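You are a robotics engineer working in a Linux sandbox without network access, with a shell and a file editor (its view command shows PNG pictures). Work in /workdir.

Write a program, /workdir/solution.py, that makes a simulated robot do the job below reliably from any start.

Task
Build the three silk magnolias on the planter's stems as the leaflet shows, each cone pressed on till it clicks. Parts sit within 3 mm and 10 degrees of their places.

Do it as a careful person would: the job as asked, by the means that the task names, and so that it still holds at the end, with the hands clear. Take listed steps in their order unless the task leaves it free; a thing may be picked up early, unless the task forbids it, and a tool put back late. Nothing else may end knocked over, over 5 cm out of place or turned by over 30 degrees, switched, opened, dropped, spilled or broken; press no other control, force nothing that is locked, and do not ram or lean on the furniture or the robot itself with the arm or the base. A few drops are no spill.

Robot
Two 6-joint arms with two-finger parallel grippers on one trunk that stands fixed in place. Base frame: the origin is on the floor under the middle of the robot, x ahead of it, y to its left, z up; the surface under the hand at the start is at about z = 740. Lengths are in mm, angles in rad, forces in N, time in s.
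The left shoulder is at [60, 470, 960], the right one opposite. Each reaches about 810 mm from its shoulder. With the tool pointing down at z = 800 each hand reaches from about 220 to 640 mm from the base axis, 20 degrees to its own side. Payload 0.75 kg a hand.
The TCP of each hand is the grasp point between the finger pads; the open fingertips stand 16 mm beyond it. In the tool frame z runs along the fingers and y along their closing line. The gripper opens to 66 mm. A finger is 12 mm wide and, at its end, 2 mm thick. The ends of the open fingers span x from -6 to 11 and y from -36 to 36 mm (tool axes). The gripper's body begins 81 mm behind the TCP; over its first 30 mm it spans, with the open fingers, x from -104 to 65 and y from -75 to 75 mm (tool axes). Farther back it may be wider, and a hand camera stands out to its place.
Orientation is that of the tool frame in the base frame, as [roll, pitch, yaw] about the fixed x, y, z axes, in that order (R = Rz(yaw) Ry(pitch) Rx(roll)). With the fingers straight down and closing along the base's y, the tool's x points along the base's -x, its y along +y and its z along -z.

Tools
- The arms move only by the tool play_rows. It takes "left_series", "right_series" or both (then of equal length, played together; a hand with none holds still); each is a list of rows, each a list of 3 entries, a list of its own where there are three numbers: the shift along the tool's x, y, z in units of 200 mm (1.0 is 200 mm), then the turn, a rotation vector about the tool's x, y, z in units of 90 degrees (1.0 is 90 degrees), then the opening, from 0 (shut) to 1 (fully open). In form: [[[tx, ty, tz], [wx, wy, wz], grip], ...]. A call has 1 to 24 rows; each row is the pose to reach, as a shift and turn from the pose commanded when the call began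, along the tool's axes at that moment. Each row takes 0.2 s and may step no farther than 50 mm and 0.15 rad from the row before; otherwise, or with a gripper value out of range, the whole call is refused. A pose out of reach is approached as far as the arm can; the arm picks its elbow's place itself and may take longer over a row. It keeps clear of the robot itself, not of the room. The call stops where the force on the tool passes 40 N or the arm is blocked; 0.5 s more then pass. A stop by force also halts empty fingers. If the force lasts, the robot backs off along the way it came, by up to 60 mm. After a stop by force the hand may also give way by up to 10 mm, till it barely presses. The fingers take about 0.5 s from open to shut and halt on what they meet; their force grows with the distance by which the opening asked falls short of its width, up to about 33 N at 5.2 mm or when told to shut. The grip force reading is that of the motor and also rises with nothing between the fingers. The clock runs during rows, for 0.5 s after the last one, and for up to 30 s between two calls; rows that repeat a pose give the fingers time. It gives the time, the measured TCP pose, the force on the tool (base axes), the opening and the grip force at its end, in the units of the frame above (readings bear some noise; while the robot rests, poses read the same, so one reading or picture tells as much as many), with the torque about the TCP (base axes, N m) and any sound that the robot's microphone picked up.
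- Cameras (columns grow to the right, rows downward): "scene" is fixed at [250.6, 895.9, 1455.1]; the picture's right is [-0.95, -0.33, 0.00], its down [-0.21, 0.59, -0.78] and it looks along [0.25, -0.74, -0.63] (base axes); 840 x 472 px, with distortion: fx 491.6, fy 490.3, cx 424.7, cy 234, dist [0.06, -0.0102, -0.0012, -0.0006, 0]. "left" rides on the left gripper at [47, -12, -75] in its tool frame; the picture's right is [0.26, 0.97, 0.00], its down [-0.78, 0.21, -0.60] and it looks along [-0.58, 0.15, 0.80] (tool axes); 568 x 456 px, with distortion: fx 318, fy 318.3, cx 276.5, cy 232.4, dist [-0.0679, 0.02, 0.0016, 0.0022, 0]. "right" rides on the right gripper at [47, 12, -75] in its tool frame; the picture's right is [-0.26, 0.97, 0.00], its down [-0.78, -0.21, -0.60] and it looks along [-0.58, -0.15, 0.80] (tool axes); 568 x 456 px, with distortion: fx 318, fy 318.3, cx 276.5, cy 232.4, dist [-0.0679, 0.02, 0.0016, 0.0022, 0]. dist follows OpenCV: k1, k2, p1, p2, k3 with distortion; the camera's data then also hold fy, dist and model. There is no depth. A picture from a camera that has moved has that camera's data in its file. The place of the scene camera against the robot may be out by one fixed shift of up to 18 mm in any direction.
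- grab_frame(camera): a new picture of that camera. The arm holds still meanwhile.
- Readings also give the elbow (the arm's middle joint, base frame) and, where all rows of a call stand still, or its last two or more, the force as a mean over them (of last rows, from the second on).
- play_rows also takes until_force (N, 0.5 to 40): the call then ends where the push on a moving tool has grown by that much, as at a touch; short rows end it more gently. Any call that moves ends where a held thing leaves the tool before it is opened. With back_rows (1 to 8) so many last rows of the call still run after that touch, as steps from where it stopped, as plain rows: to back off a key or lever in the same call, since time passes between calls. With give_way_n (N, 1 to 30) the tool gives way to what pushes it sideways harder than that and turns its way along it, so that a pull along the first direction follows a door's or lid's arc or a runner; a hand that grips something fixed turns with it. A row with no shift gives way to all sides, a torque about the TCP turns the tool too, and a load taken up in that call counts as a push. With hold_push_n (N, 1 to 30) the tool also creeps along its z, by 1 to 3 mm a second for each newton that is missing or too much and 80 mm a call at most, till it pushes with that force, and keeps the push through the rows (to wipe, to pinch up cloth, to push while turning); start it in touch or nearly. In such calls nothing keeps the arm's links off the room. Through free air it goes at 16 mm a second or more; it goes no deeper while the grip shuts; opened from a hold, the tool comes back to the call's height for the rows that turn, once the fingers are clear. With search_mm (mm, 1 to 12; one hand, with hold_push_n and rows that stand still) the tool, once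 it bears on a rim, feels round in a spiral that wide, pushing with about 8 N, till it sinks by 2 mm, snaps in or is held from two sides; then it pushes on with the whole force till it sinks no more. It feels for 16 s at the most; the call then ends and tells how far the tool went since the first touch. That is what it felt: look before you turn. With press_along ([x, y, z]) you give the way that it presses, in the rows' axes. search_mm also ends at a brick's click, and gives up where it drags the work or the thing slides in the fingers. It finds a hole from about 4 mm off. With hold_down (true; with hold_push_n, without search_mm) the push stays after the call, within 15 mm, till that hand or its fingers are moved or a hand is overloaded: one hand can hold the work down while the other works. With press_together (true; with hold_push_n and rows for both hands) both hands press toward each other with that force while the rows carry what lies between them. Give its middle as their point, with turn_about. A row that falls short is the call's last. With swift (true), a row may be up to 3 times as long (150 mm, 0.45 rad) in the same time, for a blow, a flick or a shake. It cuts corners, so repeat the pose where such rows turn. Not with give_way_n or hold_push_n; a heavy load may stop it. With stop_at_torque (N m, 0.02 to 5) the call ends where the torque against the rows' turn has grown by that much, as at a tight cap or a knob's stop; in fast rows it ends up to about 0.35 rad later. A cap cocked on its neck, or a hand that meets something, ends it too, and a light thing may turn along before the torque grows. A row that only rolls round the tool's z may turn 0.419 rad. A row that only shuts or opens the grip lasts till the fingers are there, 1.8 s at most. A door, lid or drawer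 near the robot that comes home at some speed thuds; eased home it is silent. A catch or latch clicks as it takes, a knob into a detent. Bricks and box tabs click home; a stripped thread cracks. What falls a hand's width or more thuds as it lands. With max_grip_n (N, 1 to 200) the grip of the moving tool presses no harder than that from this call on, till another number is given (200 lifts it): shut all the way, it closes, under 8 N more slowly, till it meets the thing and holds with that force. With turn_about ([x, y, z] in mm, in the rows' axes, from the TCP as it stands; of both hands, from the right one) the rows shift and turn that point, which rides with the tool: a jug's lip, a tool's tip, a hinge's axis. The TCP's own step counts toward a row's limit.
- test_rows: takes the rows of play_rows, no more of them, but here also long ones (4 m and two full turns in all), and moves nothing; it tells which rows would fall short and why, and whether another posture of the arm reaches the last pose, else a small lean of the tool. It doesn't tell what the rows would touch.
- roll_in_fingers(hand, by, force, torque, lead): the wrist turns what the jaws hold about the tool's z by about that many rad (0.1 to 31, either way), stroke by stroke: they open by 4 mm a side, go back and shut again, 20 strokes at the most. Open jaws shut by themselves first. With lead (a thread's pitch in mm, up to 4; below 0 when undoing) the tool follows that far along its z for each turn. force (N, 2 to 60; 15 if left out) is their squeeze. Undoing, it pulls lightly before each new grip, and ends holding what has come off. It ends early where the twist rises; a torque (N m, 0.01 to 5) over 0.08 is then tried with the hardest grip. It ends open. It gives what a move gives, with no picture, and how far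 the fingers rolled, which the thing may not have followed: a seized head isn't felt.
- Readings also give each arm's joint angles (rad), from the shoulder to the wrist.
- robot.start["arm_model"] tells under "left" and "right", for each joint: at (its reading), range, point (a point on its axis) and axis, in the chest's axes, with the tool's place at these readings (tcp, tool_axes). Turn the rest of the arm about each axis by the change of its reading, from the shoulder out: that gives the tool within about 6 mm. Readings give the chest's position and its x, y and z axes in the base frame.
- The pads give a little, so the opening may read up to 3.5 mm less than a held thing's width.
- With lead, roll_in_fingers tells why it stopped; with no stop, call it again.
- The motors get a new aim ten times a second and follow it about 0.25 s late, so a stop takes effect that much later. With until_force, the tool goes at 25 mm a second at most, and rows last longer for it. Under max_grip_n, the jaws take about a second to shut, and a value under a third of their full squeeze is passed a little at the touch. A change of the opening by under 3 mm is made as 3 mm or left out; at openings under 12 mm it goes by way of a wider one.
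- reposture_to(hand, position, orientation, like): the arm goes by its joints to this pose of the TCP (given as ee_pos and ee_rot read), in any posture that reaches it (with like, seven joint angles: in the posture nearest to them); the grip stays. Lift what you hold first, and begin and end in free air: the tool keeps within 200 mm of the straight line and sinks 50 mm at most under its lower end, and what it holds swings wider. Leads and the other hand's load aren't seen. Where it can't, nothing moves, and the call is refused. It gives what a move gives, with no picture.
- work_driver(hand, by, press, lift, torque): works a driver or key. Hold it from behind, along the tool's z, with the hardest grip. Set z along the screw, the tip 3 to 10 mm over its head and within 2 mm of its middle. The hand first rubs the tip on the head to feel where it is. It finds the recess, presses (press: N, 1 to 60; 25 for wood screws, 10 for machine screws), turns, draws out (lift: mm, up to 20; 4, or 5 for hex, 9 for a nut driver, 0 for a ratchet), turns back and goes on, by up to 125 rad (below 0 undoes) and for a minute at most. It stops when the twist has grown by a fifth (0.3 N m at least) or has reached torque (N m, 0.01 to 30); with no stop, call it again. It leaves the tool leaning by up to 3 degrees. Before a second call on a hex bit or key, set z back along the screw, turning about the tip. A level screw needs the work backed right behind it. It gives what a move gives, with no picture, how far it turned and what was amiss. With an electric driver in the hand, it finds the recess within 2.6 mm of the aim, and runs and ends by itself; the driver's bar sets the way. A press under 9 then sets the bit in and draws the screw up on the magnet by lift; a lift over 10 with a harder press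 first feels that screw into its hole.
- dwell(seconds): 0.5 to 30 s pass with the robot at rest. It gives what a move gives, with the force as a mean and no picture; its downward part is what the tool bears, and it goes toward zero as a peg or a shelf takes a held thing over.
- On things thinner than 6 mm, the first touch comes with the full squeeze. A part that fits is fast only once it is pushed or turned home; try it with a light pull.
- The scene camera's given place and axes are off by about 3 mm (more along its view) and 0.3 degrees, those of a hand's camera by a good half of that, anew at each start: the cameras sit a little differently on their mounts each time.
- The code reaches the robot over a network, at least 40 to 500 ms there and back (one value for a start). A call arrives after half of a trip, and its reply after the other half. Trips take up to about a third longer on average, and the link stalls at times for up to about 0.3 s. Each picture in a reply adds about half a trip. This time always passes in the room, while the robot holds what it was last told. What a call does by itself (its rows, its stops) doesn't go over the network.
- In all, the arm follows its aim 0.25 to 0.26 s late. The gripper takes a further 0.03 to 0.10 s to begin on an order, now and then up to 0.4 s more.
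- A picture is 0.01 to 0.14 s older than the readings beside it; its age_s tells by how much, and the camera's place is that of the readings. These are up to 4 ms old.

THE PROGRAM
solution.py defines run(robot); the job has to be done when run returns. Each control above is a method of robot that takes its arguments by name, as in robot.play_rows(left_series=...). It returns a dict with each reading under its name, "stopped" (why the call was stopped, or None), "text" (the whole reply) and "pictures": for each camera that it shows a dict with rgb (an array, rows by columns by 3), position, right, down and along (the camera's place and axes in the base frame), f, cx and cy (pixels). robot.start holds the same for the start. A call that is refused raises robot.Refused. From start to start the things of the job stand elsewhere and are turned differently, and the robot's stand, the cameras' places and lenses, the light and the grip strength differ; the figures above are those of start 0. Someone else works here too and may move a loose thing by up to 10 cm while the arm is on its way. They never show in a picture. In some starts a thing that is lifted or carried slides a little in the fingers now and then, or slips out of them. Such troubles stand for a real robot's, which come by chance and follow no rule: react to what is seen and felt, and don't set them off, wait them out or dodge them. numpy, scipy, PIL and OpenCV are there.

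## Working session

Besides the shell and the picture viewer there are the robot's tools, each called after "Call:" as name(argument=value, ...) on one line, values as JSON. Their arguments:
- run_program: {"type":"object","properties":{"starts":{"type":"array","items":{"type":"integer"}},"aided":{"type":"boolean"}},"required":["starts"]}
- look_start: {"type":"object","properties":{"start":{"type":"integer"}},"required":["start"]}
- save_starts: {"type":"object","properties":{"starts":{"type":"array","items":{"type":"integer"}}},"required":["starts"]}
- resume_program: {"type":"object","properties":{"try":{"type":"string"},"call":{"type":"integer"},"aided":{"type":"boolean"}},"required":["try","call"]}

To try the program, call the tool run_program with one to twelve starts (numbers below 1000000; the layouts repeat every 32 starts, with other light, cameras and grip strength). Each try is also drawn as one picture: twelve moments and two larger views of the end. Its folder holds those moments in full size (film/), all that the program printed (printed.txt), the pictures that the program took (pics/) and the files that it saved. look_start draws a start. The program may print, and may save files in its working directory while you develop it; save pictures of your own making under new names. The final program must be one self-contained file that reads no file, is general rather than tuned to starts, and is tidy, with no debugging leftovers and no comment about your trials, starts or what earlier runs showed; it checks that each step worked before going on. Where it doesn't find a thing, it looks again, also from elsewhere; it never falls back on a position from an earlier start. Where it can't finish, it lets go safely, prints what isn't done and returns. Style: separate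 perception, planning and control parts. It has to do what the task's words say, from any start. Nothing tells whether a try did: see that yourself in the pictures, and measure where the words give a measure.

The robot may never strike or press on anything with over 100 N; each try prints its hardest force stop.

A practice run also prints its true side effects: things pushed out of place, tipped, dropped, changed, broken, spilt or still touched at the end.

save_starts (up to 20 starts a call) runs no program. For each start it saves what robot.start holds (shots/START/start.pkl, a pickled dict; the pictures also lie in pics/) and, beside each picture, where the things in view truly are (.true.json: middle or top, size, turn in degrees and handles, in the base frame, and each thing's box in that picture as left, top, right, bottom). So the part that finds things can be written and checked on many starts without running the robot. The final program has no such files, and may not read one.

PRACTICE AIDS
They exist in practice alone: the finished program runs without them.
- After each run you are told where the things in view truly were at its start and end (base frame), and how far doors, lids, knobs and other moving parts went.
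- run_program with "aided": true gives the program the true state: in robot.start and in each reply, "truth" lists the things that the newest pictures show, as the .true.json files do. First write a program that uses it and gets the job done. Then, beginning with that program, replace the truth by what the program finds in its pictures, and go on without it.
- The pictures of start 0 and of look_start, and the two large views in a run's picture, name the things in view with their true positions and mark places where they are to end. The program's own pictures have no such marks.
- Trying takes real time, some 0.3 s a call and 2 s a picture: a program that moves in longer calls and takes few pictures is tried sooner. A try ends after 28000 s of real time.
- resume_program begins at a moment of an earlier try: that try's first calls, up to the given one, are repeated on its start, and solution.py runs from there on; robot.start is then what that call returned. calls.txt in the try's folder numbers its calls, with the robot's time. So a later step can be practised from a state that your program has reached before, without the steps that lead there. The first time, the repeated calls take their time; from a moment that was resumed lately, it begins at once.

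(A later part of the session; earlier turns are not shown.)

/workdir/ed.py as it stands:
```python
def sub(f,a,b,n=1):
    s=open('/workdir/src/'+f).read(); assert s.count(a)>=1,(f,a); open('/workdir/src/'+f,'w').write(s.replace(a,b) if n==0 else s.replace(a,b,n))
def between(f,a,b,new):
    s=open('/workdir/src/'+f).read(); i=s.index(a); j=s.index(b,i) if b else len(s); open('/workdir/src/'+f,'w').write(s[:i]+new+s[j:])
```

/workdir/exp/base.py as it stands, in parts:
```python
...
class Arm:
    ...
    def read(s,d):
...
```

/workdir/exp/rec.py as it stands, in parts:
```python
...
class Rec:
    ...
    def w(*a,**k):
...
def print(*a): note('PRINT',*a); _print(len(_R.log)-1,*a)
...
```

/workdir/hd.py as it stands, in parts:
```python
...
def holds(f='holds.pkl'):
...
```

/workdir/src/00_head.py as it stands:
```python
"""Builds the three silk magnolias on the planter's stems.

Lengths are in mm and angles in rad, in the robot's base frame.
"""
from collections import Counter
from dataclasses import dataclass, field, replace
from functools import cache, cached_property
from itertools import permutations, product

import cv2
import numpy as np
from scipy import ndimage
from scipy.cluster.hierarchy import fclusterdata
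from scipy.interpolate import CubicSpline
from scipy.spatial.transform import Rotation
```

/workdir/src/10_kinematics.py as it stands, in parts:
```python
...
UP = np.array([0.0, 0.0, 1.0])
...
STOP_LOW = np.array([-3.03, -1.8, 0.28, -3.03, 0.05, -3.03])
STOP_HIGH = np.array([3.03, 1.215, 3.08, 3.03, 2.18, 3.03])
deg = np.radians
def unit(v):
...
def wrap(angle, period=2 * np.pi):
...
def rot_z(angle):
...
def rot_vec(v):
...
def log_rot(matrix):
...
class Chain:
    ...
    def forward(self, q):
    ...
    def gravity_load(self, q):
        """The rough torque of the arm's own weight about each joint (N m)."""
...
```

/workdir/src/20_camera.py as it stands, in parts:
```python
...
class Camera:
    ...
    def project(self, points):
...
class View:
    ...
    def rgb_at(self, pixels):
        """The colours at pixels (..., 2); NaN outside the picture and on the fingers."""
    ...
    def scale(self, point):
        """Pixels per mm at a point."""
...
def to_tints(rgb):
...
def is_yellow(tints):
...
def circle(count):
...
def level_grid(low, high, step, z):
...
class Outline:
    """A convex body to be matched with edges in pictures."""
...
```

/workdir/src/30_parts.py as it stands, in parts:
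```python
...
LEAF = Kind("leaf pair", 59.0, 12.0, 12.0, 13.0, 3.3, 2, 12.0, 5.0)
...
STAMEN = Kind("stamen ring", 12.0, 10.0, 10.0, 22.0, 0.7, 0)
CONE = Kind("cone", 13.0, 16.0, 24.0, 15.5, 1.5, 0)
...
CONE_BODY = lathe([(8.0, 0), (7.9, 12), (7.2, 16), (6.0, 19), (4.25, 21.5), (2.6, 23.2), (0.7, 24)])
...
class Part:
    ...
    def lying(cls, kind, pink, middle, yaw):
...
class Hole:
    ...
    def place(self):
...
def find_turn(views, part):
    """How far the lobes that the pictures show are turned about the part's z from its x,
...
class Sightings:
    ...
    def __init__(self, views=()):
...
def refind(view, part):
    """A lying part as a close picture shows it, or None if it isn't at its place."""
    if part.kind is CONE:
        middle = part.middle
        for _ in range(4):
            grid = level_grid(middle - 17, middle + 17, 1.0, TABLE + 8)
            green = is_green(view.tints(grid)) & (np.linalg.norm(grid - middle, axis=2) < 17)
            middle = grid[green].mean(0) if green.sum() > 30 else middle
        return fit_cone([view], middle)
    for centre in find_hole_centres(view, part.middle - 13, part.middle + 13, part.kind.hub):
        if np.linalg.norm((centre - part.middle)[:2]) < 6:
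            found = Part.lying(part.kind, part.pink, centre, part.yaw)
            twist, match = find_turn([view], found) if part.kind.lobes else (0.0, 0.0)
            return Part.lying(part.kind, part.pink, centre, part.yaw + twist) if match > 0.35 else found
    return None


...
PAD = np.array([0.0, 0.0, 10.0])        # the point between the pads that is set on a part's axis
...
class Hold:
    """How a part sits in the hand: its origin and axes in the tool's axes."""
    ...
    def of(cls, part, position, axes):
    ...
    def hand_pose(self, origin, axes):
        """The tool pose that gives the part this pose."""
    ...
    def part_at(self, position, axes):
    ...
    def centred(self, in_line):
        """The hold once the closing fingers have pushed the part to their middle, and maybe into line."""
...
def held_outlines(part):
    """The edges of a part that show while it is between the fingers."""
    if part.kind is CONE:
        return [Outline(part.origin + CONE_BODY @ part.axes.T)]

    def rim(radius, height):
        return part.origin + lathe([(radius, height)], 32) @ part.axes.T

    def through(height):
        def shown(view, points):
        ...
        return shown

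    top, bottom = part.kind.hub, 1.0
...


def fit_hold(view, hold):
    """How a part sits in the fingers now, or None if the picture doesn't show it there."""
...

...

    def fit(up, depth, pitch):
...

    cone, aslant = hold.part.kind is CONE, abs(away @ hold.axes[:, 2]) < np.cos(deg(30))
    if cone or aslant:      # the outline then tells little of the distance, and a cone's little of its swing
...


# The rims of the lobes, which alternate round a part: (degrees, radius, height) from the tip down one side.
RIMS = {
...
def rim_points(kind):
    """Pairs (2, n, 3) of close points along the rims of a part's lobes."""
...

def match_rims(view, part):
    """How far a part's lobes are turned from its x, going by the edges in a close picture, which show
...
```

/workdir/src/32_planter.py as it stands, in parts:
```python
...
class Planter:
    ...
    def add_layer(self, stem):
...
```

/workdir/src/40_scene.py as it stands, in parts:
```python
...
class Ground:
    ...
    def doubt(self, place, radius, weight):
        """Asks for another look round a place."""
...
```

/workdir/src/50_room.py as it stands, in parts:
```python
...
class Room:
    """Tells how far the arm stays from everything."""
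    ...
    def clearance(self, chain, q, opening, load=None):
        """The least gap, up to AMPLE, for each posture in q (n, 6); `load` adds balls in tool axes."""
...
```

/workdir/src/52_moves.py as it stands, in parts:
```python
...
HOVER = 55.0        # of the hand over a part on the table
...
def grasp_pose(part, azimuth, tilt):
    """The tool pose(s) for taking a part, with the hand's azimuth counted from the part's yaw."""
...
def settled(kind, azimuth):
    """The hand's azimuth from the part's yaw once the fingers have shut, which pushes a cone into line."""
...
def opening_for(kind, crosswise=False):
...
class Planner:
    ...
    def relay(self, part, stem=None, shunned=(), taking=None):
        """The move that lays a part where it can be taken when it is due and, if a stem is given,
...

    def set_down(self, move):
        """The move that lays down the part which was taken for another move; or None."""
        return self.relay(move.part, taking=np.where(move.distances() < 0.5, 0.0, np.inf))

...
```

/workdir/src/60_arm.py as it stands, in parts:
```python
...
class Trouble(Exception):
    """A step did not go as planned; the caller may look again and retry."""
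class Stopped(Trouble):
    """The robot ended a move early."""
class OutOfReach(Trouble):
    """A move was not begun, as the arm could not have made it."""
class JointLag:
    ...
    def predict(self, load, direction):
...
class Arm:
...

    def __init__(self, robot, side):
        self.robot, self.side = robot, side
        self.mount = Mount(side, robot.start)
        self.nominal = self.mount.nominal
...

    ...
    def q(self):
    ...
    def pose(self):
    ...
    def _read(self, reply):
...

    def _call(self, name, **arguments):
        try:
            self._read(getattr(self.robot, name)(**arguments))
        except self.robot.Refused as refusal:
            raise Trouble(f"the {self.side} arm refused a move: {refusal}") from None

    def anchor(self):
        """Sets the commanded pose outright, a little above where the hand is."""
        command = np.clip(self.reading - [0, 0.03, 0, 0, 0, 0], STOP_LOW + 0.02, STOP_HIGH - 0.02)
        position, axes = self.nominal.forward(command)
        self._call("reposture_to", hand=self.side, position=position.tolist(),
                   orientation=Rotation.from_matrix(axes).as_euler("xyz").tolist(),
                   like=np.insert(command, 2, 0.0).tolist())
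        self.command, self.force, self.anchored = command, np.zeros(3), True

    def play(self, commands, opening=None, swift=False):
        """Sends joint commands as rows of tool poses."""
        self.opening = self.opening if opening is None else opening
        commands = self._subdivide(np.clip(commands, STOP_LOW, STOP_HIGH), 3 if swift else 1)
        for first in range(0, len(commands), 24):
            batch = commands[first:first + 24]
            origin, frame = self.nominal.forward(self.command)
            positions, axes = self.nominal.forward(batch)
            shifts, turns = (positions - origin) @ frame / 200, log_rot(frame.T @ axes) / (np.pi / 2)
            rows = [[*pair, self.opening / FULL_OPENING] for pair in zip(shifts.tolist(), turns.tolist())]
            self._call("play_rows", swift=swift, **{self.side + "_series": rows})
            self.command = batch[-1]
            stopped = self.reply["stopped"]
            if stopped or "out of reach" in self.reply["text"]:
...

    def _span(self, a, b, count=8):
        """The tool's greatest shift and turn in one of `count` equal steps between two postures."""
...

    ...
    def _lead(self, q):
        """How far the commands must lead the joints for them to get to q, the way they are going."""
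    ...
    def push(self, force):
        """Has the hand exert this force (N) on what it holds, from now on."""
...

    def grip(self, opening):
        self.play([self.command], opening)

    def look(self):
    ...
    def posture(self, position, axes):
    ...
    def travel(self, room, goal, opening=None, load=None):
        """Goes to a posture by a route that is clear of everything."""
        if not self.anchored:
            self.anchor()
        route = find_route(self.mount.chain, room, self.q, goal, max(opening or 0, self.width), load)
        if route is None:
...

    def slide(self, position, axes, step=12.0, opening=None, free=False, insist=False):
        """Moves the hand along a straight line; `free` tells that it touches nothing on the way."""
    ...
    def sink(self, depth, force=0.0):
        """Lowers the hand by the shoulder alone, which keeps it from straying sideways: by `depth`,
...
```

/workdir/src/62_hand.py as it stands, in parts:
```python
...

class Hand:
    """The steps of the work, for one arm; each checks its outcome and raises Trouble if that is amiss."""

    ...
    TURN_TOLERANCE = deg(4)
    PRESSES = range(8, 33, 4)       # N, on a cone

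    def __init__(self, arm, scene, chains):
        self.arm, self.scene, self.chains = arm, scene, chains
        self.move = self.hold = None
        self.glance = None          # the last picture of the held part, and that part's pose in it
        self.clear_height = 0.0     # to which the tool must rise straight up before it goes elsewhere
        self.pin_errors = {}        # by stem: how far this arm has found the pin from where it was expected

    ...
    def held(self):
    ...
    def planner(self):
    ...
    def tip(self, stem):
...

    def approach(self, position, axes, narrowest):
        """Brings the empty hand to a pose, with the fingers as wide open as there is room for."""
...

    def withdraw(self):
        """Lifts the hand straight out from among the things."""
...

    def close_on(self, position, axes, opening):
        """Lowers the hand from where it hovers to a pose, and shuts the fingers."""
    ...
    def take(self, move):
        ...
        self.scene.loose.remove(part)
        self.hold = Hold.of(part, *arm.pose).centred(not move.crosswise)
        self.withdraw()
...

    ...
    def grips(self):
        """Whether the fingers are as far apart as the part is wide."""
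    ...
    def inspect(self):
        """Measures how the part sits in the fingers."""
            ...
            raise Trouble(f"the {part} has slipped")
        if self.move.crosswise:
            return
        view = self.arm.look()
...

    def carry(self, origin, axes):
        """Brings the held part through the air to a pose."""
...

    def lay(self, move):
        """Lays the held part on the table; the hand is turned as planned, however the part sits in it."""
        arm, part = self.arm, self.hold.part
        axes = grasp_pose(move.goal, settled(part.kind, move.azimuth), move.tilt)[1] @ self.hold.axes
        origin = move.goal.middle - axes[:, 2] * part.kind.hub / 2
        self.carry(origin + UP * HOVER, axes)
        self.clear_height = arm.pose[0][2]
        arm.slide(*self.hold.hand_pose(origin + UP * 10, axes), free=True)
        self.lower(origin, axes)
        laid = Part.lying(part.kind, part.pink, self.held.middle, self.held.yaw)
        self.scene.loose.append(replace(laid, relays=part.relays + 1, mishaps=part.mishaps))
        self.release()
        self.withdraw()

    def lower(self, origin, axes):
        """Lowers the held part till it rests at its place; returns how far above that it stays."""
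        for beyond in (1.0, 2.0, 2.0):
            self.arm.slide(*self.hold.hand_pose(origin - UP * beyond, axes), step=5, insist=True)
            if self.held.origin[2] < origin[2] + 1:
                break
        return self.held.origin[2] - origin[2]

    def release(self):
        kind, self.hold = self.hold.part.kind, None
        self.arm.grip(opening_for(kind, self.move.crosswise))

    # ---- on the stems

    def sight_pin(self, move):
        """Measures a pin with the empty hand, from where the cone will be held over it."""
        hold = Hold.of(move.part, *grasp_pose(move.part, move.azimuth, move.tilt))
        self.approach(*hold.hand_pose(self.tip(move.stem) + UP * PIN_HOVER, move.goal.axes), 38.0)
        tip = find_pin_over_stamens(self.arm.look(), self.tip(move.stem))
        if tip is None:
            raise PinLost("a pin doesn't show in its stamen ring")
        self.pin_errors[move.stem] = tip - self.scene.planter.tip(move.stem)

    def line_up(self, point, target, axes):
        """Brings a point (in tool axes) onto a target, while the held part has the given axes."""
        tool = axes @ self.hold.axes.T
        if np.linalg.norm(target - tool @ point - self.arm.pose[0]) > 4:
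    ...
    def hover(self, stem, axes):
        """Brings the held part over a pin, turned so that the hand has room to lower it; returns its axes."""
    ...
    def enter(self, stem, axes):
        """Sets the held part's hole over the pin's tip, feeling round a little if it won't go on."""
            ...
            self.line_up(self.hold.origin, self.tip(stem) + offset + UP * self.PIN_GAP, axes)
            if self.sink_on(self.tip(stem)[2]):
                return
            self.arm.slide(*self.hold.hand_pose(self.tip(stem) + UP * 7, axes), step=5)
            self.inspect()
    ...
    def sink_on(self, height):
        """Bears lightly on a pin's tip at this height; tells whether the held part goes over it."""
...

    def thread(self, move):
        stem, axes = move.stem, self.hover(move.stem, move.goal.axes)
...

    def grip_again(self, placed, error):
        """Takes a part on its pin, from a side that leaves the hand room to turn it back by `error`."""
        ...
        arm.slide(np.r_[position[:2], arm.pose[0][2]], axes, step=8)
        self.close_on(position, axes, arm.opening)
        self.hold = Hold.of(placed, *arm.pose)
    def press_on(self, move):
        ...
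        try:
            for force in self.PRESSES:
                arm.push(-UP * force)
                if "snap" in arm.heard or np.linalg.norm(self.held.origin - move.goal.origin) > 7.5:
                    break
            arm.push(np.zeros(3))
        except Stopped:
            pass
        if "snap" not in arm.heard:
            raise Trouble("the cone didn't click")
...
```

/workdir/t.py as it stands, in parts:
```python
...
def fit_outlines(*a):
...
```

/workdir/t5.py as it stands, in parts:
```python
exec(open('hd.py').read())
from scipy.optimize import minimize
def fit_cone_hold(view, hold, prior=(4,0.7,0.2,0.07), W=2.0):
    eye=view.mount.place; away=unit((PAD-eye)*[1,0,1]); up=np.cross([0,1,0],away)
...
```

```bash
cd /workdir; export OMP_NUM_THREADS=1 OPENBLAS_NUM_THREADS=1
cat > t8.py <<'E'
exec(open('t5.py').read().split("if __name__")[0])
import re
D=holds('cones.pkl'); rows=[]
def local(view,hold,lee=(1.0,0.3,0.05,0.01),reaches=(3,2,2)):
    away = unit((PAD - view.mount.place) * [1, 0, 1]); ways = np.array([np.cross([0, 1, 0], away), [0, 1, 0], away])
    slid=lambda v: hold.slid(v[:3]@ways,v[3])
    f=fit_outlines([view], lambda v: held_outlines(slid(v).part_at(*view.hand)),[0,0,0,0],lee,reaches,2.0,3.0)
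    return slid(f.values)
for d in D:
    if d['n']==1: first=d['h']
    if d['n']!=2 or d['t']['tilt']>45: continue
    notes=[l for l in open(f"runs/{d['run']}/notes.txt") if l[0].isdigit() and int(l.split()[0])>=d['i']]
    end=next(k for k,l in enumerate(notes+[' MOVE ']) if ' MOVE ' in l); seg=notes[:end]
    if not any('snap' in l for l in seg): continue
    nh=sum(' hold' in l for l in seg)
    if nh>1: continue
    num=lambda s:np.array([float(x) for x in re.findall(r'-?\d+\.?\d*',s)])
    ent=[l for l in seg if 'entered' in l][0]; e=num(ent.split('entered')[1].split(']')[0])
    hl=[l for l in seg if ' hold' in l][0]; dm=num(hl.split('array(')[1].split(')')[0])
    R=d['v'].hand[1]; used=d['h'].origin+dm; true=used-R.T@(e*[1,1,0])
    fwd=unit(R[:,2]*[1,1,0]); side=np.cross(UP,fwd)
    row=[]; h=fit_cone_hold(d['v'],first,(4,0.3,0.15,0.03),3.0)[0]; h2=fit_cone_hold(d['v'],first,(4,0.3,0.08,0.03),3.0)[0]
    for o in (used,first.origin,h.origin,h2.origin,local(d['v'],h).origin,local(d['v'],h2).origin,local(d['v'],first).origin): w=R@(o-true); row+=[w@fwd,w@side*(1 if d['v'].mount.place[1]>0 else -1)]
    rows.append(row)
rows=np.array(rows); print(len(rows)); print('mean',rows.mean(0)); print('std ',rows.std(0)); print('max ',abs(rows).max(0))
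E
python3 t8.py; python3 tr.py '019_*' 'click|cone' 14 | head -120
```

```text
44
mean [-0.04 -0.05  0.38 -0.01  0.37 -0.04  0.25 -0.04  0.25  0.02  0.13  0.01  0.28  0.05]
std  [0.45 0.47 0.82 0.61 0.7  0.58 0.58 0.58 0.74 0.51 0.59 0.5  0.68 0.59]
max  [1.75 1.09 1.84 1.67 2.72 1.67 2.43 1.67 2.79 1.28 2.43 1.37 1.97 1.76]
-- 019_start14
540 1022 MOVE leaf pair [498. 305.] left [135. 35.] -> 0 1.8
571 1061 PRINT the left arm refused a move: it found no way there; nothing moved
572 1061 PRINT the left arm refused a move: it found no way there; nothing moved
573 1061 PRINT the left arm refused a move: it found no way there; nothing moved
574 1061 PRINT the left arm refused a move: it found no way there; nothing moved
575 1061 PRINT the left arm refused a move: it found no way there; nothing moved
576 1061 PRINT the left arm refused a move: it found no way there; nothing moved
577 1061 PRINT the left arm refused a move: it found no way there; nothing moved
578 1061 PRINT the left arm refused a move: it found no way there; nothing moved
579 1061 PRINT the left arm refused a move: it found no way there; nothing moved
580 1061 PRINT the left arm refused a move: it found no way there; nothing moved
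581 1061 PRINT the left arm refused a move: it found no way there; nothing moved
582 1061 PRINT the left arm refused a move: it found no way there; nothing moved
583 1061 PRINT the left arm refused a move: it found no way there; nothing moved
584 1061 PRINT the left arm refused a move: it found no way there; nothing moved
584 1061 PRINT Not done: stem 1 still lacks: wide petal ring, narrow petal ring, stamen ring, cone
-- 019_start14
540 1022 MOVE leaf pair [498. 305.] left [135. 35.] -> 0 1.8
572 1061 PRINT the left arm refused a move: it found no way there; nothing moved
573 1061 PRINT the left arm refused a move: it found no way there; nothing moved
574 1061 PRINT the left arm refused a move: it found no way there; nothing moved
575 1061 PRINT the left arm refused a move: it found no way there; nothing moved
576 1061 PRINT the left arm refused a move: it found no way there; nothing moved
577 1061 PRINT the left arm refused a move: it found no way there; nothing moved
578 1061 PRINT the left arm refused a move: it found no way there; nothing moved
579 1061 PRINT the left arm refused a move: it found no way there; nothing moved
580 1061 PRINT the left arm refused a move: it found no way there; nothing moved
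581 1061 PRINT the left arm refused a move: it found no way there; nothing moved
582 1061 PRINT the left arm refused a move: it found no way there; nothing moved
583 1061 PRINT the left arm refused a move: it found no way there; nothing moved
584 1061 PRINT the left arm refused a move: it found no way there; nothing moved
584 1061 PRINT Not done: stem 1 still lacks: wide petal ring, narrow petal ring, stamen ring, cone
584 1061 PRINT Not done: stem 3 still lacks: wide petal ring, narrow petal ring, stamen ring, cone
-- 019_start14
540 1022 MOVE leaf pair [498. 305.] left [135. 35.] -> 0 1.8
573 1061 PRINT the left arm refused a move: it found no way there; nothing moved
574 1061 PRINT the left arm refused a move: it found no way there; nothing moved
575 1061 PRINT the left arm refused a move: it found no way there; nothing moved
576 1061 PRINT the left arm refused a move: it found no way there; nothing moved
577 1061 PRINT the left arm refused a move: it found no way there; nothing moved
578 1061 PRINT the left arm refused a move: it found no way there; nothing moved
579 1061 PRINT the left arm refused a move: it found no way there; nothing moved
580 1061 PRINT the left arm refused a move: it found no way there; nothing moved
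581 1061 PRINT the left arm refused a move: it found no way there; nothing moved
582 1061 PRINT the left arm refused a move: it found no way there; nothing moved
583 1061 PRINT the left arm refused a move: it found no way there; nothing moved
584 1061 PRINT the left arm refused a move: it found no way there; nothing moved
584 1061 PRINT Not done: stem 1 still lacks: wide petal ring, narrow petal ring, stamen ring, cone
584 1061 PRINT Not done: stem 3 still lacks: wide petal ring, narrow petal ring, stamen ring, cone
584 1061 PRINT Not done: stem 2 still lacks: leaf pair, pink wide petal ring, pink narrow petal ring, stamen ring, cone
-- 019_start21
555 952 MOVE cone [ 515. -187.] right [ 0. -40.] -> -1 2.8
587 999 sink [0.2 0.7 0. ] elbow 1.13
588 1001 sink [ 0.3 1.1 -0.3] elbow 1.12
590 1002 hold ([-4. , 0.7, -2.2], '-0.1' w 12.2 TRUE d[-1. 9. 2.] yaw-174 tilt20
592 1005 sink [ 2.4 1.9 -3.9] elbow 1.10
593 1006 sink [ 1.7 3.4 -9.9] elbow 1.09
593 1006 entered [ 1.7 3.4 -9.9] pinerr [0.44 0.03 0. ]
594 1008 push -8.0 [480.2 11.1 918.8] [-8.5, -4.4, 10.3]
595 1009 push -12.0 [479.7 11.3 918.5] [10.8, 8.7, 15.0]
596 1010 push -16.0 [479. 11.5 918. ] [-3.8, -1.8, 14.6]
597 1011 push -20.0 [478.3 11.7 917.7] [9.2, 6.7, 19.0]
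598 1012 push -24.0 [477.8 11.7 917.6] [4.8, 5.3, 21.4]
599 1014 push -28.0 [477.2 12. 917. ] [-2.4, 0.5, 24.4]
600 1015 push -32.0 [476.1 12.5 916.4] [7.3, 8.1, 27.2]
601 1016 push 0.0 [475.8 13.1 917.2] [-10.0, -5.8, 2.4]
601 1016 PRINT the cone didn't click
-- 019_start21
555 952 MOVE cone [ 515. -187.] right [ 0. -40.] -> -1 2.8
705 1182 PRINT the right arm was stopped: stopped in row 6 (right hand: the force on the tool passed its limit at 40 N (the readings are from after th
711 1191 PRINT the right arm was stopped: stopped in row 4 (right hand: the force on the tool passed its limit at 40 N (the readings are from after th
716 1199 PRINT the right arm was stopped: stopped in row 6 (right hand: the force on the tool passed its limit at 40 N (the readings are from after th
722 1207 PRINT the right arm was stopped: stopped in row 2 (right hand: the force on the tool passed its limit at 40 N (the readings are from after th
727 1215 PRINT the right arm was stopped: stopped in row 6 (right hand: the force on the tool passed its limit at 40 N (the readings are from after th
732 1223 PRINT the right arm was stopped: stopped in row 6 (right hand: the force on the tool passed its limit at 40 N (the readings are from after th
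737 1230 PRINT the right arm was stopped: stopped in row 6 (right hand: the force on the tool passed its limit at 40 N (the readings are from after th
737 1230 PRINT Not done: stem 1 still lacks: cone
-- 019_start21
555 952 MOVE cone [ 515. -187.] right [ 0. -40.] -> -1 2.8
705 1182 PRINT the right arm was stopped: stopped in row 6 (right hand: the force on the tool passed its limit at 40 N (the readings are from after th
711 1191 PRINT the right arm was stopped: stopped in row 4 (right hand: the force on the tool passed its limit at 40 N (the readings are from after th
716 1199 PRINT the right arm was stopped: stopped in row 6 (right hand: the force on the tool passed its limit at 40 N (the readings are from after th
722 1207 PRINT the right arm was stopped: stopped in row 2 (right hand: the force on the tool passed its limit at 40 N (the readings are from after th
727 1215 PRINT the right arm was stopped: stopped in row 6 (right hand: the force on the tool passed its limit at 40 N (the readings are from after th
732 1223 PRINT the right arm was stopped: stopped in row 6 (right hand: the force on the tool passed its limit at 40 N (the readings are from after th
737 1230 PRINT the right arm was stopped: stopped in row 6 (right hand: the force on the tool passed its limit at 40 N (the readings are from after th
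737 1230 PRINT Not done: stem 1 still lacks: cone
737 1230 PRINT Not done: stem 3 still lacks: cone
-- 019_start21
555 952 MOVE cone [ 515. -187.] right [ 0. -40.] -> -1 2.8
711 1191 PRINT the right arm was stopped: stopped in row 4 (right hand: the force on the tool passed its limit at 40 N (the readings are from after th
716 1199 PRINT the right arm was stopped: stopped in row 6 (right hand: the force on the tool passed its limit at 40 N (the readings are from after th
722 1207 PRINT the right arm was stopped: stopped in row 2 (right hand: the force on the tool passed its limit at 40 N (the readings are from after th
727 1215 PRINT the right arm was stopped: stopped in row 6 (right hand: the force on the tool passed its limit at 40 N (the readings are from after th
732 1223 PRINT the right arm was stopped: stopped in row 6 (right hand: the force on the tool passed its limit at 40 N (the readings are from after th
737 1230 PRINT the right arm was stopped: stopped in row 6 (right hand: the force on the tool passed its limit at 40 N (the readings are from after th
737 1230 PRINT Not done: stem 1 still lacks: cone
737 1230 PRINT Not done: stem 3 still lacks: cone
737 1230 PRINT Not done: stem 2 still lacks: cone
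-- 019_start23
307 651 MOVE cone [350. -46.] left [ 0. -40.] -> 1 2.8
309 655 pinS [ 0.9 -0.1]
311 661 refind ([2., 1.], '-2' TRUE d[-3. 1. 0.] yaw1 tilt92
315 668 grip 14.7 [351.5 -45.1 750.9]
317 670 hold ([-0.1, 0.4, -0. ], '-0.3' w 14.7 TRUE d[-3. 2. 0.] yaw59 tilt92
320 679 hold ([0., 0., 0.], '0.0' w 14.7 TRUE d[-2. 2. 1.] yaw-154 tilt1
322 683 sink [-0.5 0.5 -7.1] elbow 1.14
322 683 entered [-0.5 0.5 -7.1] pinerr [ 0.45 -0.15 0. ]
323 685 push -8.0 [498.5 139.3 914.5] [-0.2, -1.6, 10.9]
324 686 push -12.0 [498.6 139.3 914.4] [-1.1, -1.2, 14.3]
325 688 EVENT None snap
325 688 push -16.0 [498.3 139.1 912.9] [-0.1, -1.5, 16.1]
326 689 push 0.0 [498.3 139.1 913. ] [-2.2, 2.6, 2.5]
329 697 PRINT Not done: stem 2 still lacks: leaf pair, pink wide petal ring, pink narrow petal ring, stamen ring, cone
-- 019_start3
623 1061 MOVE cone [427. 6.] left [ 0. -40.] -> 1 2.8
638 1088 hold ([ 4.3, -0. , 2.3], '0.1' w 13.7 TRUE d[-5. 3. -2.] yaw97 tilt12
645 1096 sink [ 1.2 -0.4 0.7] elbow 1.12
646 1098 sink [ 2.3 -0.7 0.6] elbow 1.12
```

```bash
cd /workdir; cat src/56_lookouts.py; sed -n 1,60p src/20_camera.py | grep -v '^$' | head -58
```

```text
# =============================================================================
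# Planning: where to look from
# =============================================================================

def lookout(side, reach, angle, height, azimuth, tilt):
    """A posture with the hand in the air; the angles are in degrees and count toward the other arm."""
    mirror = 1 if side == "right" else -1
    position = SHOULDER[side] * [1, 1, 0] + reach * heading(deg(mirror * angle)) + UP * height
    return Chain(SHOULDER[side]).inverse(position, hand_axes(deg(mirror * (angle + azimuth)), deg(tilt)))


REST = (300, 5, 1070, -120, -25)
# These look over an arm's half of the table with the wrist in varied postures, as calibration needs.
SURVEY = ((370, 15, 1020, -30, 40), (560, 55, 1020, -45, 40), (470, 35, 1020, -60, 30),
          (540, 15, 1020, -75, 30), (500, 25, 1050, -90, 30), (530, 35, 1020, -135, 0),
          (550, 30, 1050, 165, -20), (510, 20, 1020, 105, 20), (590, 45, 1020, 45, 30))


class Lookouts:
    """Chooses postures from which the hand cameras see given points."""

    def __init__(self, samples):
        """Takes a picture of each hand, to know which part of it the open fingers leave free."""
        self.samples, self.postures = samples, {}
        for side in SIDES:
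            q = np.array([lookout(side, *values) for values in product(
                (320, 420, 510, 590), range(-10, 75, 14), (990, 1050), range(0, 360, 30), (-10, 15, 40))])
            self.postures[side] = q[(joint_margin(q) > 0.08) & (q[:, 2] > 0.9)]

    def best(self, scene, points, weights, shunned):
        """The side and posture that show most of the weighted points from none of the shunned places,
        which points they show, and where the camera then is."""
        options = []
        for side, sample in self.samples.items():
            mount, q = sample.mount, self.postures[side]
            eyes, axes = mount.camera_pose(q - mount.offsets)
            usable = Room(scene).clearance(mount.chain, q, 66.0) > 25
            for place in shunned:
                usable &= np.linalg.norm(eyes - place, axis=1) > 70
            q, eyes, axes = q[usable], eyes[usable, None], axes[usable]
            local = (points - eyes) @ axes
            pixels = local[..., :2] / np.maximum(local[..., 2:], 1) * sample.camera.focal + sample.camera.centre
            free = np.pad(np.isfinite(sample.image[..., 0]), 1)
            free = cv2.erode(free.astype(np.uint8), np.ones((41, 41), np.uint8)) > 0
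            columns, rows = np.moveaxis(np.clip(pixels, 0, np.array(free.shape[::-1]) - 1).astype(int), -1, 0)
            seen = free[rows, columns] & good_sight(eyes, points) & scene.planter.shows(eyes, points)
            gains = (seen * unit(eyes - points)[..., 2] * (900 - np.linalg.norm(eyes - points, axis=2))) @ weights
            k = np.argmax(gains)
            options.append((gains[k], side, q[k], seen[k], eyes[k, 0]))
        return max(options, key=lambda option: option[0])[1:]
# =============================================================================
# Perception: cameras and their calibration
# =============================================================================
class Mount:
    """What is known of how an arm and its camera differ from what the readings say."""
    # How large the errors may be: joint offsets, camera shift and turn, shoulder shift and lean.
    LEEWAY = np.array([0.02, 0.008, 0.012, 0.04, 0.04, 0.04, 2, 2, 2.5, 0.003, 0.003, 0.002,
                       4, 3, 3, 0.005, 0.006])
    def __init__(self, side, start):
        self.side = side
        self.nominal = Chain(SHOULDER[side])
        self.pairs = []
        self.cast = np.zeros(3)         # the camera's colour cast, as light, red and blue
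        self.errors = np.zeros(len(self.LEEWAY))
        self.compare(start["pictures"][side], *read_pose(start, side))
    def compare(self, picture, position, axes):
        """Fits how the pose that comes with a picture relates to the pose read for the tool:
        by a part that rides with the tool (the seat) and a small one fixed in the room."""
        self.pairs.append((position, axes, np.array(picture["position"]), picture_axes(picture)))
        positions, tools, places, cameras = map(np.array, zip(*self.pairs))
        first = tools[0].T @ cameras[0]
        terms = np.concatenate([tools, np.broadcast_to(np.eye(3), tools.shape)], 2).reshape(-1, 6)
        solver = np.linalg.solve(terms.T @ terms + np.diag([0, 0, 0, 0.05, 0.05, 0.05]), terms.T)
        shift = solver @ (places - positions).ravel()
        twist = solver @ log_rot(cameras @ np.swapaxes(tools @ first, 1, 2)).ravel()
        self.given_place, self.room_shift = shift[:3], shift[3:]
        self.given_axes, self.room_turn = rot_vec(twist[:3]) @ first, rot_vec(twist[3:])
    def reading_of(self, picture):
        """The joint readings at which a picture was taken."""
        axes = self.room_turn.T @ picture_axes(picture) @ self.given_axes.T
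        place = picture["position"] - self.room_shift
        return self.nominal.inverse(place - axes @ self.given_place, axes)
    @property
    def offsets(self):
        return self.errors[:6]
    @property
    def place(self):
        return self.given_place + self.errors[6:9]
    @property
    def axes(self):
        return rot_vec(self.errors[9:12]) @ self.given_axes
    @property
    def chain(self):
        return Chain(SHOULDER[self.side] + self.errors[12:15], rot_vec([*self.errors[15:], 0.0]))
    def camera_pose(self, readings):
        position, axes = self.chain.forward(readings + self.offsets)
        return position + axes @ self.place, axes @ self.axes
```

```bash
cd /workdir; export OMP_NUM_THREADS=1 OPENBLAS_NUM_THREADS=1
cat > e1.py <<'E'
from ed import *
# ---- arm
between('60_arm.py','    def __init__(self, robot, side):','        self.mount = Mount','''    def __init__(self, robot, side, arms):
        """`arms` holds both arms by their sides, as each reply of the robot tells of both."""
        self.robot, self.side, self.arms = robot, side, arms
''')
between('60_arm.py','    def _call(self, name','    def play(','''    def _call(self, name, **arguments):
        try:
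            reply = getattr(self.robot, name)(**arguments)
        except self.robot.Refused as refusal:
            raise OutOfReach(f"the {self.side} arm refused a move: {refusal}") from None
        for arm in self.arms.values():
            arm._read(reply)
            if reply["stopped"]:    # the robot then holds both arms where they are
                arm._guess_command(arm.reading)
        if reply["stopped"]:
            raise Stopped(f"the {self.side} arm was stopped: {reply['stopped']}")

    def _guess_command(self, command):
        self.command, self.force, self.anchored = command.copy(), np.zeros(3), False

    def anchor(self):
        """Sets the commanded pose outright, a little above where the hand is, unless it is known."""
        if not self.anchored:
            command = np.clip(self.reading - [0, 0.03, 0, 0, 0, 0], STOP_LOW + 0.02, STOP_HIGH - 0.02)
            position, axes = self.nominal.forward(command)
            with suppress(OutOfReach):      # the guess then has to do till the next try
                self._call("reposture_to", hand=self.side, position=position.tolist(),
                           orientation=Rotation.from_matrix(axes).as_euler("xyz").tolist(),
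                           like=list(self.reply[self.side + "_joint angles"]))
                self.command, self.force, self.anchored = command, np.zeros(3), True

''')
between('60_arm.py','            stopped = self.reply["stopped"]','    def _span','''            if "out of reach" in self.reply["text"]:
                self._guess_command(self.reading + self._lead(self.q))
                raise Stopped(f"the {self.side} arm fell short of a pose")

''')
sub('60_arm.py','''        if not self.anchored:
            self.anchor()
        route''','''        self.anchor()
        route''')
sub('60_arm.py','''    def grip(self, opening):''','''    def relax(self):
        """Stops bearing on what the hand has set down, so that it won't sink as it lets go."""
        neutral = self.reading + self.lag.predict(self.nominal.gravity_load(self.q), 0.0)
        self.play([np.where(self.HEAVY, neutral, self.command)])

    def grip(self, opening):''')
sub('00_head.py','from dataclasses','from contextlib import suppress\nfrom dataclasses')

# ---- parts
between('30_parts.py','''    if part.kind is CONE:
        return [Outline(part.origin + CONE_BODY @ part.axes.T)]''','    def rim(','')
sub('30_parts.py','"""The edges of a part that show while it is between the fingers."""','"""The edges of a hub that show while it is between the fingers."""')
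between('30_parts.py','    cone, aslant = hold.part.kind is CONE','# The rims of the lobes','''    aslant = abs(away @ hold.axes[:, 2]) < np.cos(deg(30))
    if aslant:      # the outline then tells little of the distance
        leeway, depths, pitches = [1.5, 0.5, 0.05, 0.02], [0], [0]
    else:
        leeway, depths, pitches = [1.5, 0.7, 1.5, 0.05], [0, 4], [-0.12, 0, 0.12]
    best = fit(0, 0, 0)
    if best.share < 0.7:
        best = max([best, *(fit(*guess) for guess in product((-5, -2.5, 0, 2.5, 5), depths, pitches))],
                   key=lambda f: f.found * (1 - 0.015 * np.linalg.norm(f.values * [1, 1, 1, 40])))
    if best.share < 0.5:
        return hold if aslant else None
    change = ways @ (slid(best.values).top - hold.top)
    return hold if hold.measured and (abs(change) < [0.7, 0.7, 3.0]).all() else slid(best.values)


def fit_cone_hold(view, hold):
    """How a cone that was taken with this hold sits in the fingers now, going by the green between them."""
    eye, middle = view.mount.place, (hold.origin + hold.top) / 2
    away = unit((PAD - eye) * [1, 0, 1])
    ways = np.array([np.cross([0, 1, 0], away), [0, 1, 0]])
    plane = level_grid((-22, -13), (22.1, 13.1), 0.5, 0.0).reshape(-1, 3)[:, :2]
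    tints = view.tints(view.hand[0] + (PAD + plane @ ways) @ view.hand[1].T)
    green = np.nan_to_num(np.tanh(2.4 - np.array([1.1, 15, 3.1]) @ tints))
    votes = np.where(abs(plane[:, 1]) < 5.5, green, np.maximum(green, -0.15))   # the pads may hide its sides
    normals = circle(24)[:, :2].T
    extents = plane @ normals

    def moved(values):
        up, aside, pitch, yaw = values * [4.0, 0.3, 0.11, 0.03]
        swing = rot_vec([0, pitch, yaw])
        return Hold(hold.part, middle + [up, aside] @ ways + swing @ (hold.origin - middle), swing @ hold.axes)

    def misfit(values):
        guess = moved(values)
        rays = guess.origin + CONE_BODY @ guess.axes.T - eye
        outline = (eye + rays * ((PAD - eye) @ away / (rays @ away))[:, None] - PAD) @ ways.T
        cover = np.clip(0.5 + ((outline @ normals).max(0) - extents).min(1) / 0.8, 0, 1)
        return 3.0 * (values ** 2).sum() - cover @ votes / 4

    first = min(np.outer(np.arange(-2, 2.1, 0.5), [1, 0, 0, 0]), key=misfit)
    options = {"initial_simplex": first + 0.4 * np.eye(5, 4, -1), "xatol": 0.02, "fatol": 0.05}
    return moved(minimize(misfit, first, method="Nelder-Mead", options=options).x)


# =============================================================================
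# Perception: a part on its pin
# =============================================================================

''')
between('30_parts.py','def match_rims(',None,'''def match_rims(view, part, yaws):
    """How well the rims of a part's lobes, turned by each of the yaws, lie on the edges in a close
    picture; these show even against petals of the same colour."""
    points = rim_points(part.kind)[:, None] @ np.swapaxes(part.axes @ rot_z(yaws), 1, 2)
    pixels = view.camera.project(part.origin + points)
    across = unit(pixels[1] - pixels[0]) @ [[0, -1.3], [1.3, 0]]
    scores = []
    for shift in product(np.arange(-3, 4) * 0.8 * view.scale(part.origin), repeat=2):
        inside, outside = (to_tints(view.rgb_at(pixels[0] + shift + way)) for way in (across, -across))
        edges = np.tanh(np.linalg.norm(inside - outside, axis=-1) / 0.1)
        scores.append((np.nansum(edges, 1) + 8) / (np.isfinite(edges).sum(1) + 20))
    return ndimage.gaussian_filter1d(np.max(scores, 0), 0.7, mode="wrap")


def find_turn_on_pin(views, part):
    """How far a part is turned from its place on a pin, or None if the pictures don't show it there."""
    if part.kind is STAMEN:
        top = part.origin + UP * part.kind.hub + circle(24) * 6.5
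        return 0.0 if is_yellow(views[-1].tints(top)).mean() > 0.4 else None
    period = 2 * np.pi / part.kind.lobes
    yaws = np.arange(0, min(2 * period, np.pi), deg(1))
    scores = np.mean([match_rims(view, part, yaws) for view in views], axis=0)
    best = yaws[np.argmax(scores)]
    lead = scores.max() - scores[abs(wrap(yaws - best, period)) > deg(9)].max()
    return wrap(best, period) if lead > 0.09 - 0.012 * (len(views) - 1) else None
''')
sub('00_head.py','from scipy.spatial','from scipy.optimize import minimize\nfrom scipy.spatial')

# ---- hand
sub('62_hand.py','''class Hand:''','''class NotOnPin(Trouble):
    """A part that was let go of at a pin doesn't show on it."""


class Hand:''')
sub('62_hand.py','PRESSES = range(8, 33, 4) ','PRESSES = range(8, 29, 4) ')
between('62_hand.py','        self.move = self.hold = None','        self.clear_height = 0.0 ','''        self.move = None
        self.hold = None            # how the part sits in the fingers
        self.first_hold = None      # how it sat as they shut
''')
between('62_hand.py','    def approach(','    def withdraw','''    def roomy_opening(self, q, narrowest):
        """As wide an opening of the fingers as there is room for in a posture."""
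        room, chain = Room(self.scene), self.arm.mount.chain
        return max([narrowest, *(width for width in (50.0, 38.0) if room.clearance(chain, q[None], width)[0] > 4)])

    def approach(self, position, axes, narrowest):
        """Brings the empty hand to a pose."""
        goal = self.arm.posture(position, axes)
        self.arm.travel(Room(self.scene), goal, self.roomy_opening(goal, narrowest))

''')
sub('62_hand.py','self.hold = Hold.of(part, *arm.pose).centred(not move.crosswise)','self.hold = self.first_hold = Hold.of(part, *arm.pose).centred(not move.crosswise)')
between('62_hand.py','        if self.move.crosswise:\n            return','    def carry(','''        if part.kind is not CONE:
            view = self.arm.look()
            hold = fit_hold(view, self.hold)
            if hold is None:
                raise Trouble(f"the {part} doesn't sit well in the fingers")
            twist, match = find_turn([view], hold.part_at(*view.hand)) if part.kind.lobes else (0.0, 0.0)
            self.hold = replace(hold, axes=hold.axes @ rot_z(twist * (match > 0.3)))
        elif self.move.stem is not None:
            self.hold = fit_cone_hold(self.arm.look(), self.first_hold)
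            swing = np.linalg.norm(log_rot(self.hold.axes @ self.first_hold.axes.T))
            if (swing > deg(12) or self.arm.width < CONE.width - 2.5) and len(part.mishaps) < 2:
                raise Trouble("the cone has swung in the fingers")

''')
between('62_hand.py','    def lay(','    # ---- on the stems','''    def lay(self, move):
        """Lays the held part on the table; the hand goes as planned and no lower, however the part sits in it."""
        arm, part = self.arm, self.hold.part
        position, tool = grasp_pose(move.goal, settled(part.kind, move.azimuth), move.tilt)
        axes = tool @ self.hold.axes
        origin = move.goal.middle - axes[:, 2] * part.kind.hub / 2
        origin += UP * max(position[2] - self.hold.hand_pose(origin, axes)[0][2], 0)
        self.carry(origin + UP * HOVER, axes)
        self.clear_height = arm.pose[0][2]
        arm.slide(*self.hold.hand_pose(origin + UP * 10, axes), free=True)
        try:
            self.lower(origin, axes, 2)
        except Stopped:
            if self.held.origin[2] > origin[2] + 10:
                raise
        laid = Part.lying(part.kind, part.pink, self.held.middle, self.held.yaw)
        self.scene.loose.append(replace(laid, relays=part.relays + 1, mishaps=part.mishaps))
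        self.release()
        self.withdraw()

    def lower(self, origin, axes, tries=3):
        """Lowers the held part till it rests at its place; returns how far above that it stays."""
        for beyond in (1.0, 2.0, 2.0)[:tries]:
            self.arm.slide(*self.hold.hand_pose(origin - UP * beyond, axes), step=5, insist=True)
            if self.held.origin[2] < origin[2] + 1:
                break
        return self.held.origin[2] - origin[2]

    def release(self):
        """Opens the fingers; wider round a leaf pair, whose flange could wedge between their tips."""
        kind = self.hold.part.kind
        self.arm.relax()
        self.hold = None
        self.arm.grip(30.0 if kind is LEAF else opening_for(kind, self.move.crosswise))

    def free(self):
        """Frees the hand after a step that went wrong: whatever it still holds is laid on the table."""
        if self.hold and self.arm.width < self.hold.part.kind.width - 6:
            self.scene.ground.doubt(self.held.middle, 150, 10.0)
            self.release()
        self.withdraw()
        if self.hold:
            move = self.planner.set_down(self.move, self.spots_tried)
            if move is None:
                self.spots_tried = []
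                raise Trouble(f"there is no place to lay the {self.hold.part}")
            self.spots_tried.append((*move.goal.middle[:2], 0, 0, 0, 5, 0))
            self.lay(move)
        self.spots_tried = []

''')
sub('62_hand.py','''        self.pin_errors = {} ''','''        self.spots_tried = []       # blocks where laying down the held part has failed
        self.pin_errors = {} ''')
sub('52_moves.py','''def set_down(self, move):''','def set_down(self, move, shunned):')
sub('52_moves.py','self.relay(move.part, taking=','self.relay(move.part, shunned=shunned, taking=')
between('62_hand.py','            if self.sink_on(self.tip(stem)[2]):','            self.arm.slide(*self.hold.hand_pose(self.tip(stem) + UP * 7','''            if self.sink_on(self.tip(stem)[2]) and (self.hold.part.kind is not CONE or self.caps(stem)):
                return
''')
between('62_hand.py','    def thread(','    def grip_again','''    def caps(self, stem):
        """Whether the held cone is over the pin, rather than pushed back or aside in the fingers."""
        self.inspect()
        miss = self.held.origin - self.tip(stem)
        return np.linalg.norm(miss[:2]) < 3.2 and miss[2] < -3.0

    def thread(self, move):
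        stem, axes = move.stem, self.hover(move.stem, move.goal.axes)
        try:
            self.enter(stem, axes)
            if self.lower(np.r_[self.tip(stem)[:2], move.goal.origin[2]], axes) > 4.5:
                raise Trouble(f"the {move.part} sticks on the pin")
        except Trouble:
            if self.grips():    # else it has left the fingers, and may have slid down the pin
                raise
        self.leave(replace(move.goal, origin=np.r_[self.tip(stem)[:2], move.goal.origin[2]], axes=axes))

    def leave(self, goal):
        """Lets go of a part on its pin, and turns leaves or petals back if they spin as it does."""
        for tries_left in (3, 2, 1, 0):
            self.release()
            self.withdraw()
            error = self.check(goal)
            if abs(error) < self.TURN_TOLERANCE or not tries_left:
                break
            self.grip_again(replace(goal, axes=rot_z(goal.yaw + error)), error)
            self.arm.slide(*self.hold.hand_pose(goal.origin + UP * 3, goal.axes), step=4)
            self.lower(goal.origin, goal.axes)
        self.scene.planter.add_layer(self.move.stem)

    def check(self, goal):
        """Looks at a part that the hand has left on a pin, and tells how far it is turned from its place."""
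        views = []
        for rise in (0.0, 12.0, 12.0):
            if rise:
                self.arm.sink(-rise)
                self.arm.grip(self.roomy_opening(self.arm.q, self.arm.opening))
            views.append(self.arm.look())
            error = find_turn_on_pin(views, goal)
            if error is not None:
                return error
        raise NotOnPin(f"the {goal} doesn't show on its pin")

''')
sub('62_hand.py','self.close_on(position, axes, arm.opening)','self.close_on(position, axes, opening_for(placed.kind))')
sub('62_hand.py','''            arm.push(np.zeros(3))
        except Stopped:
            pass
''','''            arm.push(np.zeros(3))
''')
sub('62_hand.py','''        try:
            for force in self.PRESSES''','''        with suppress(Stopped):
            for force in self.PRESSES''')
sub('62_hand.py','''                if "snap" in arm.heard or np.linalg.norm(self.held.origin - move.goal.origin) > 7.5:''','''                if "snap" in arm.heard or np.linalg.norm((self.held.origin - self.tip(move.stem))[:2]) > 5:''')
E
python3 e1.py && grep -n "def leave" -B3 -A3 src/62_hand.py | head -20
```

```text
288-                raise
289-        self.leave(replace(move.goal, origin=np.r_[self.tip(stem)[:2], move.goal.origin[2]], axes=axes))
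290-
291:    def leave(self, goal):
292-        """Lets go of a part on its pin, and turns leaves or petals back if they spin as it does."""
293-        for tries_left in (3, 2, 1, 0):
294-            self.release()
```

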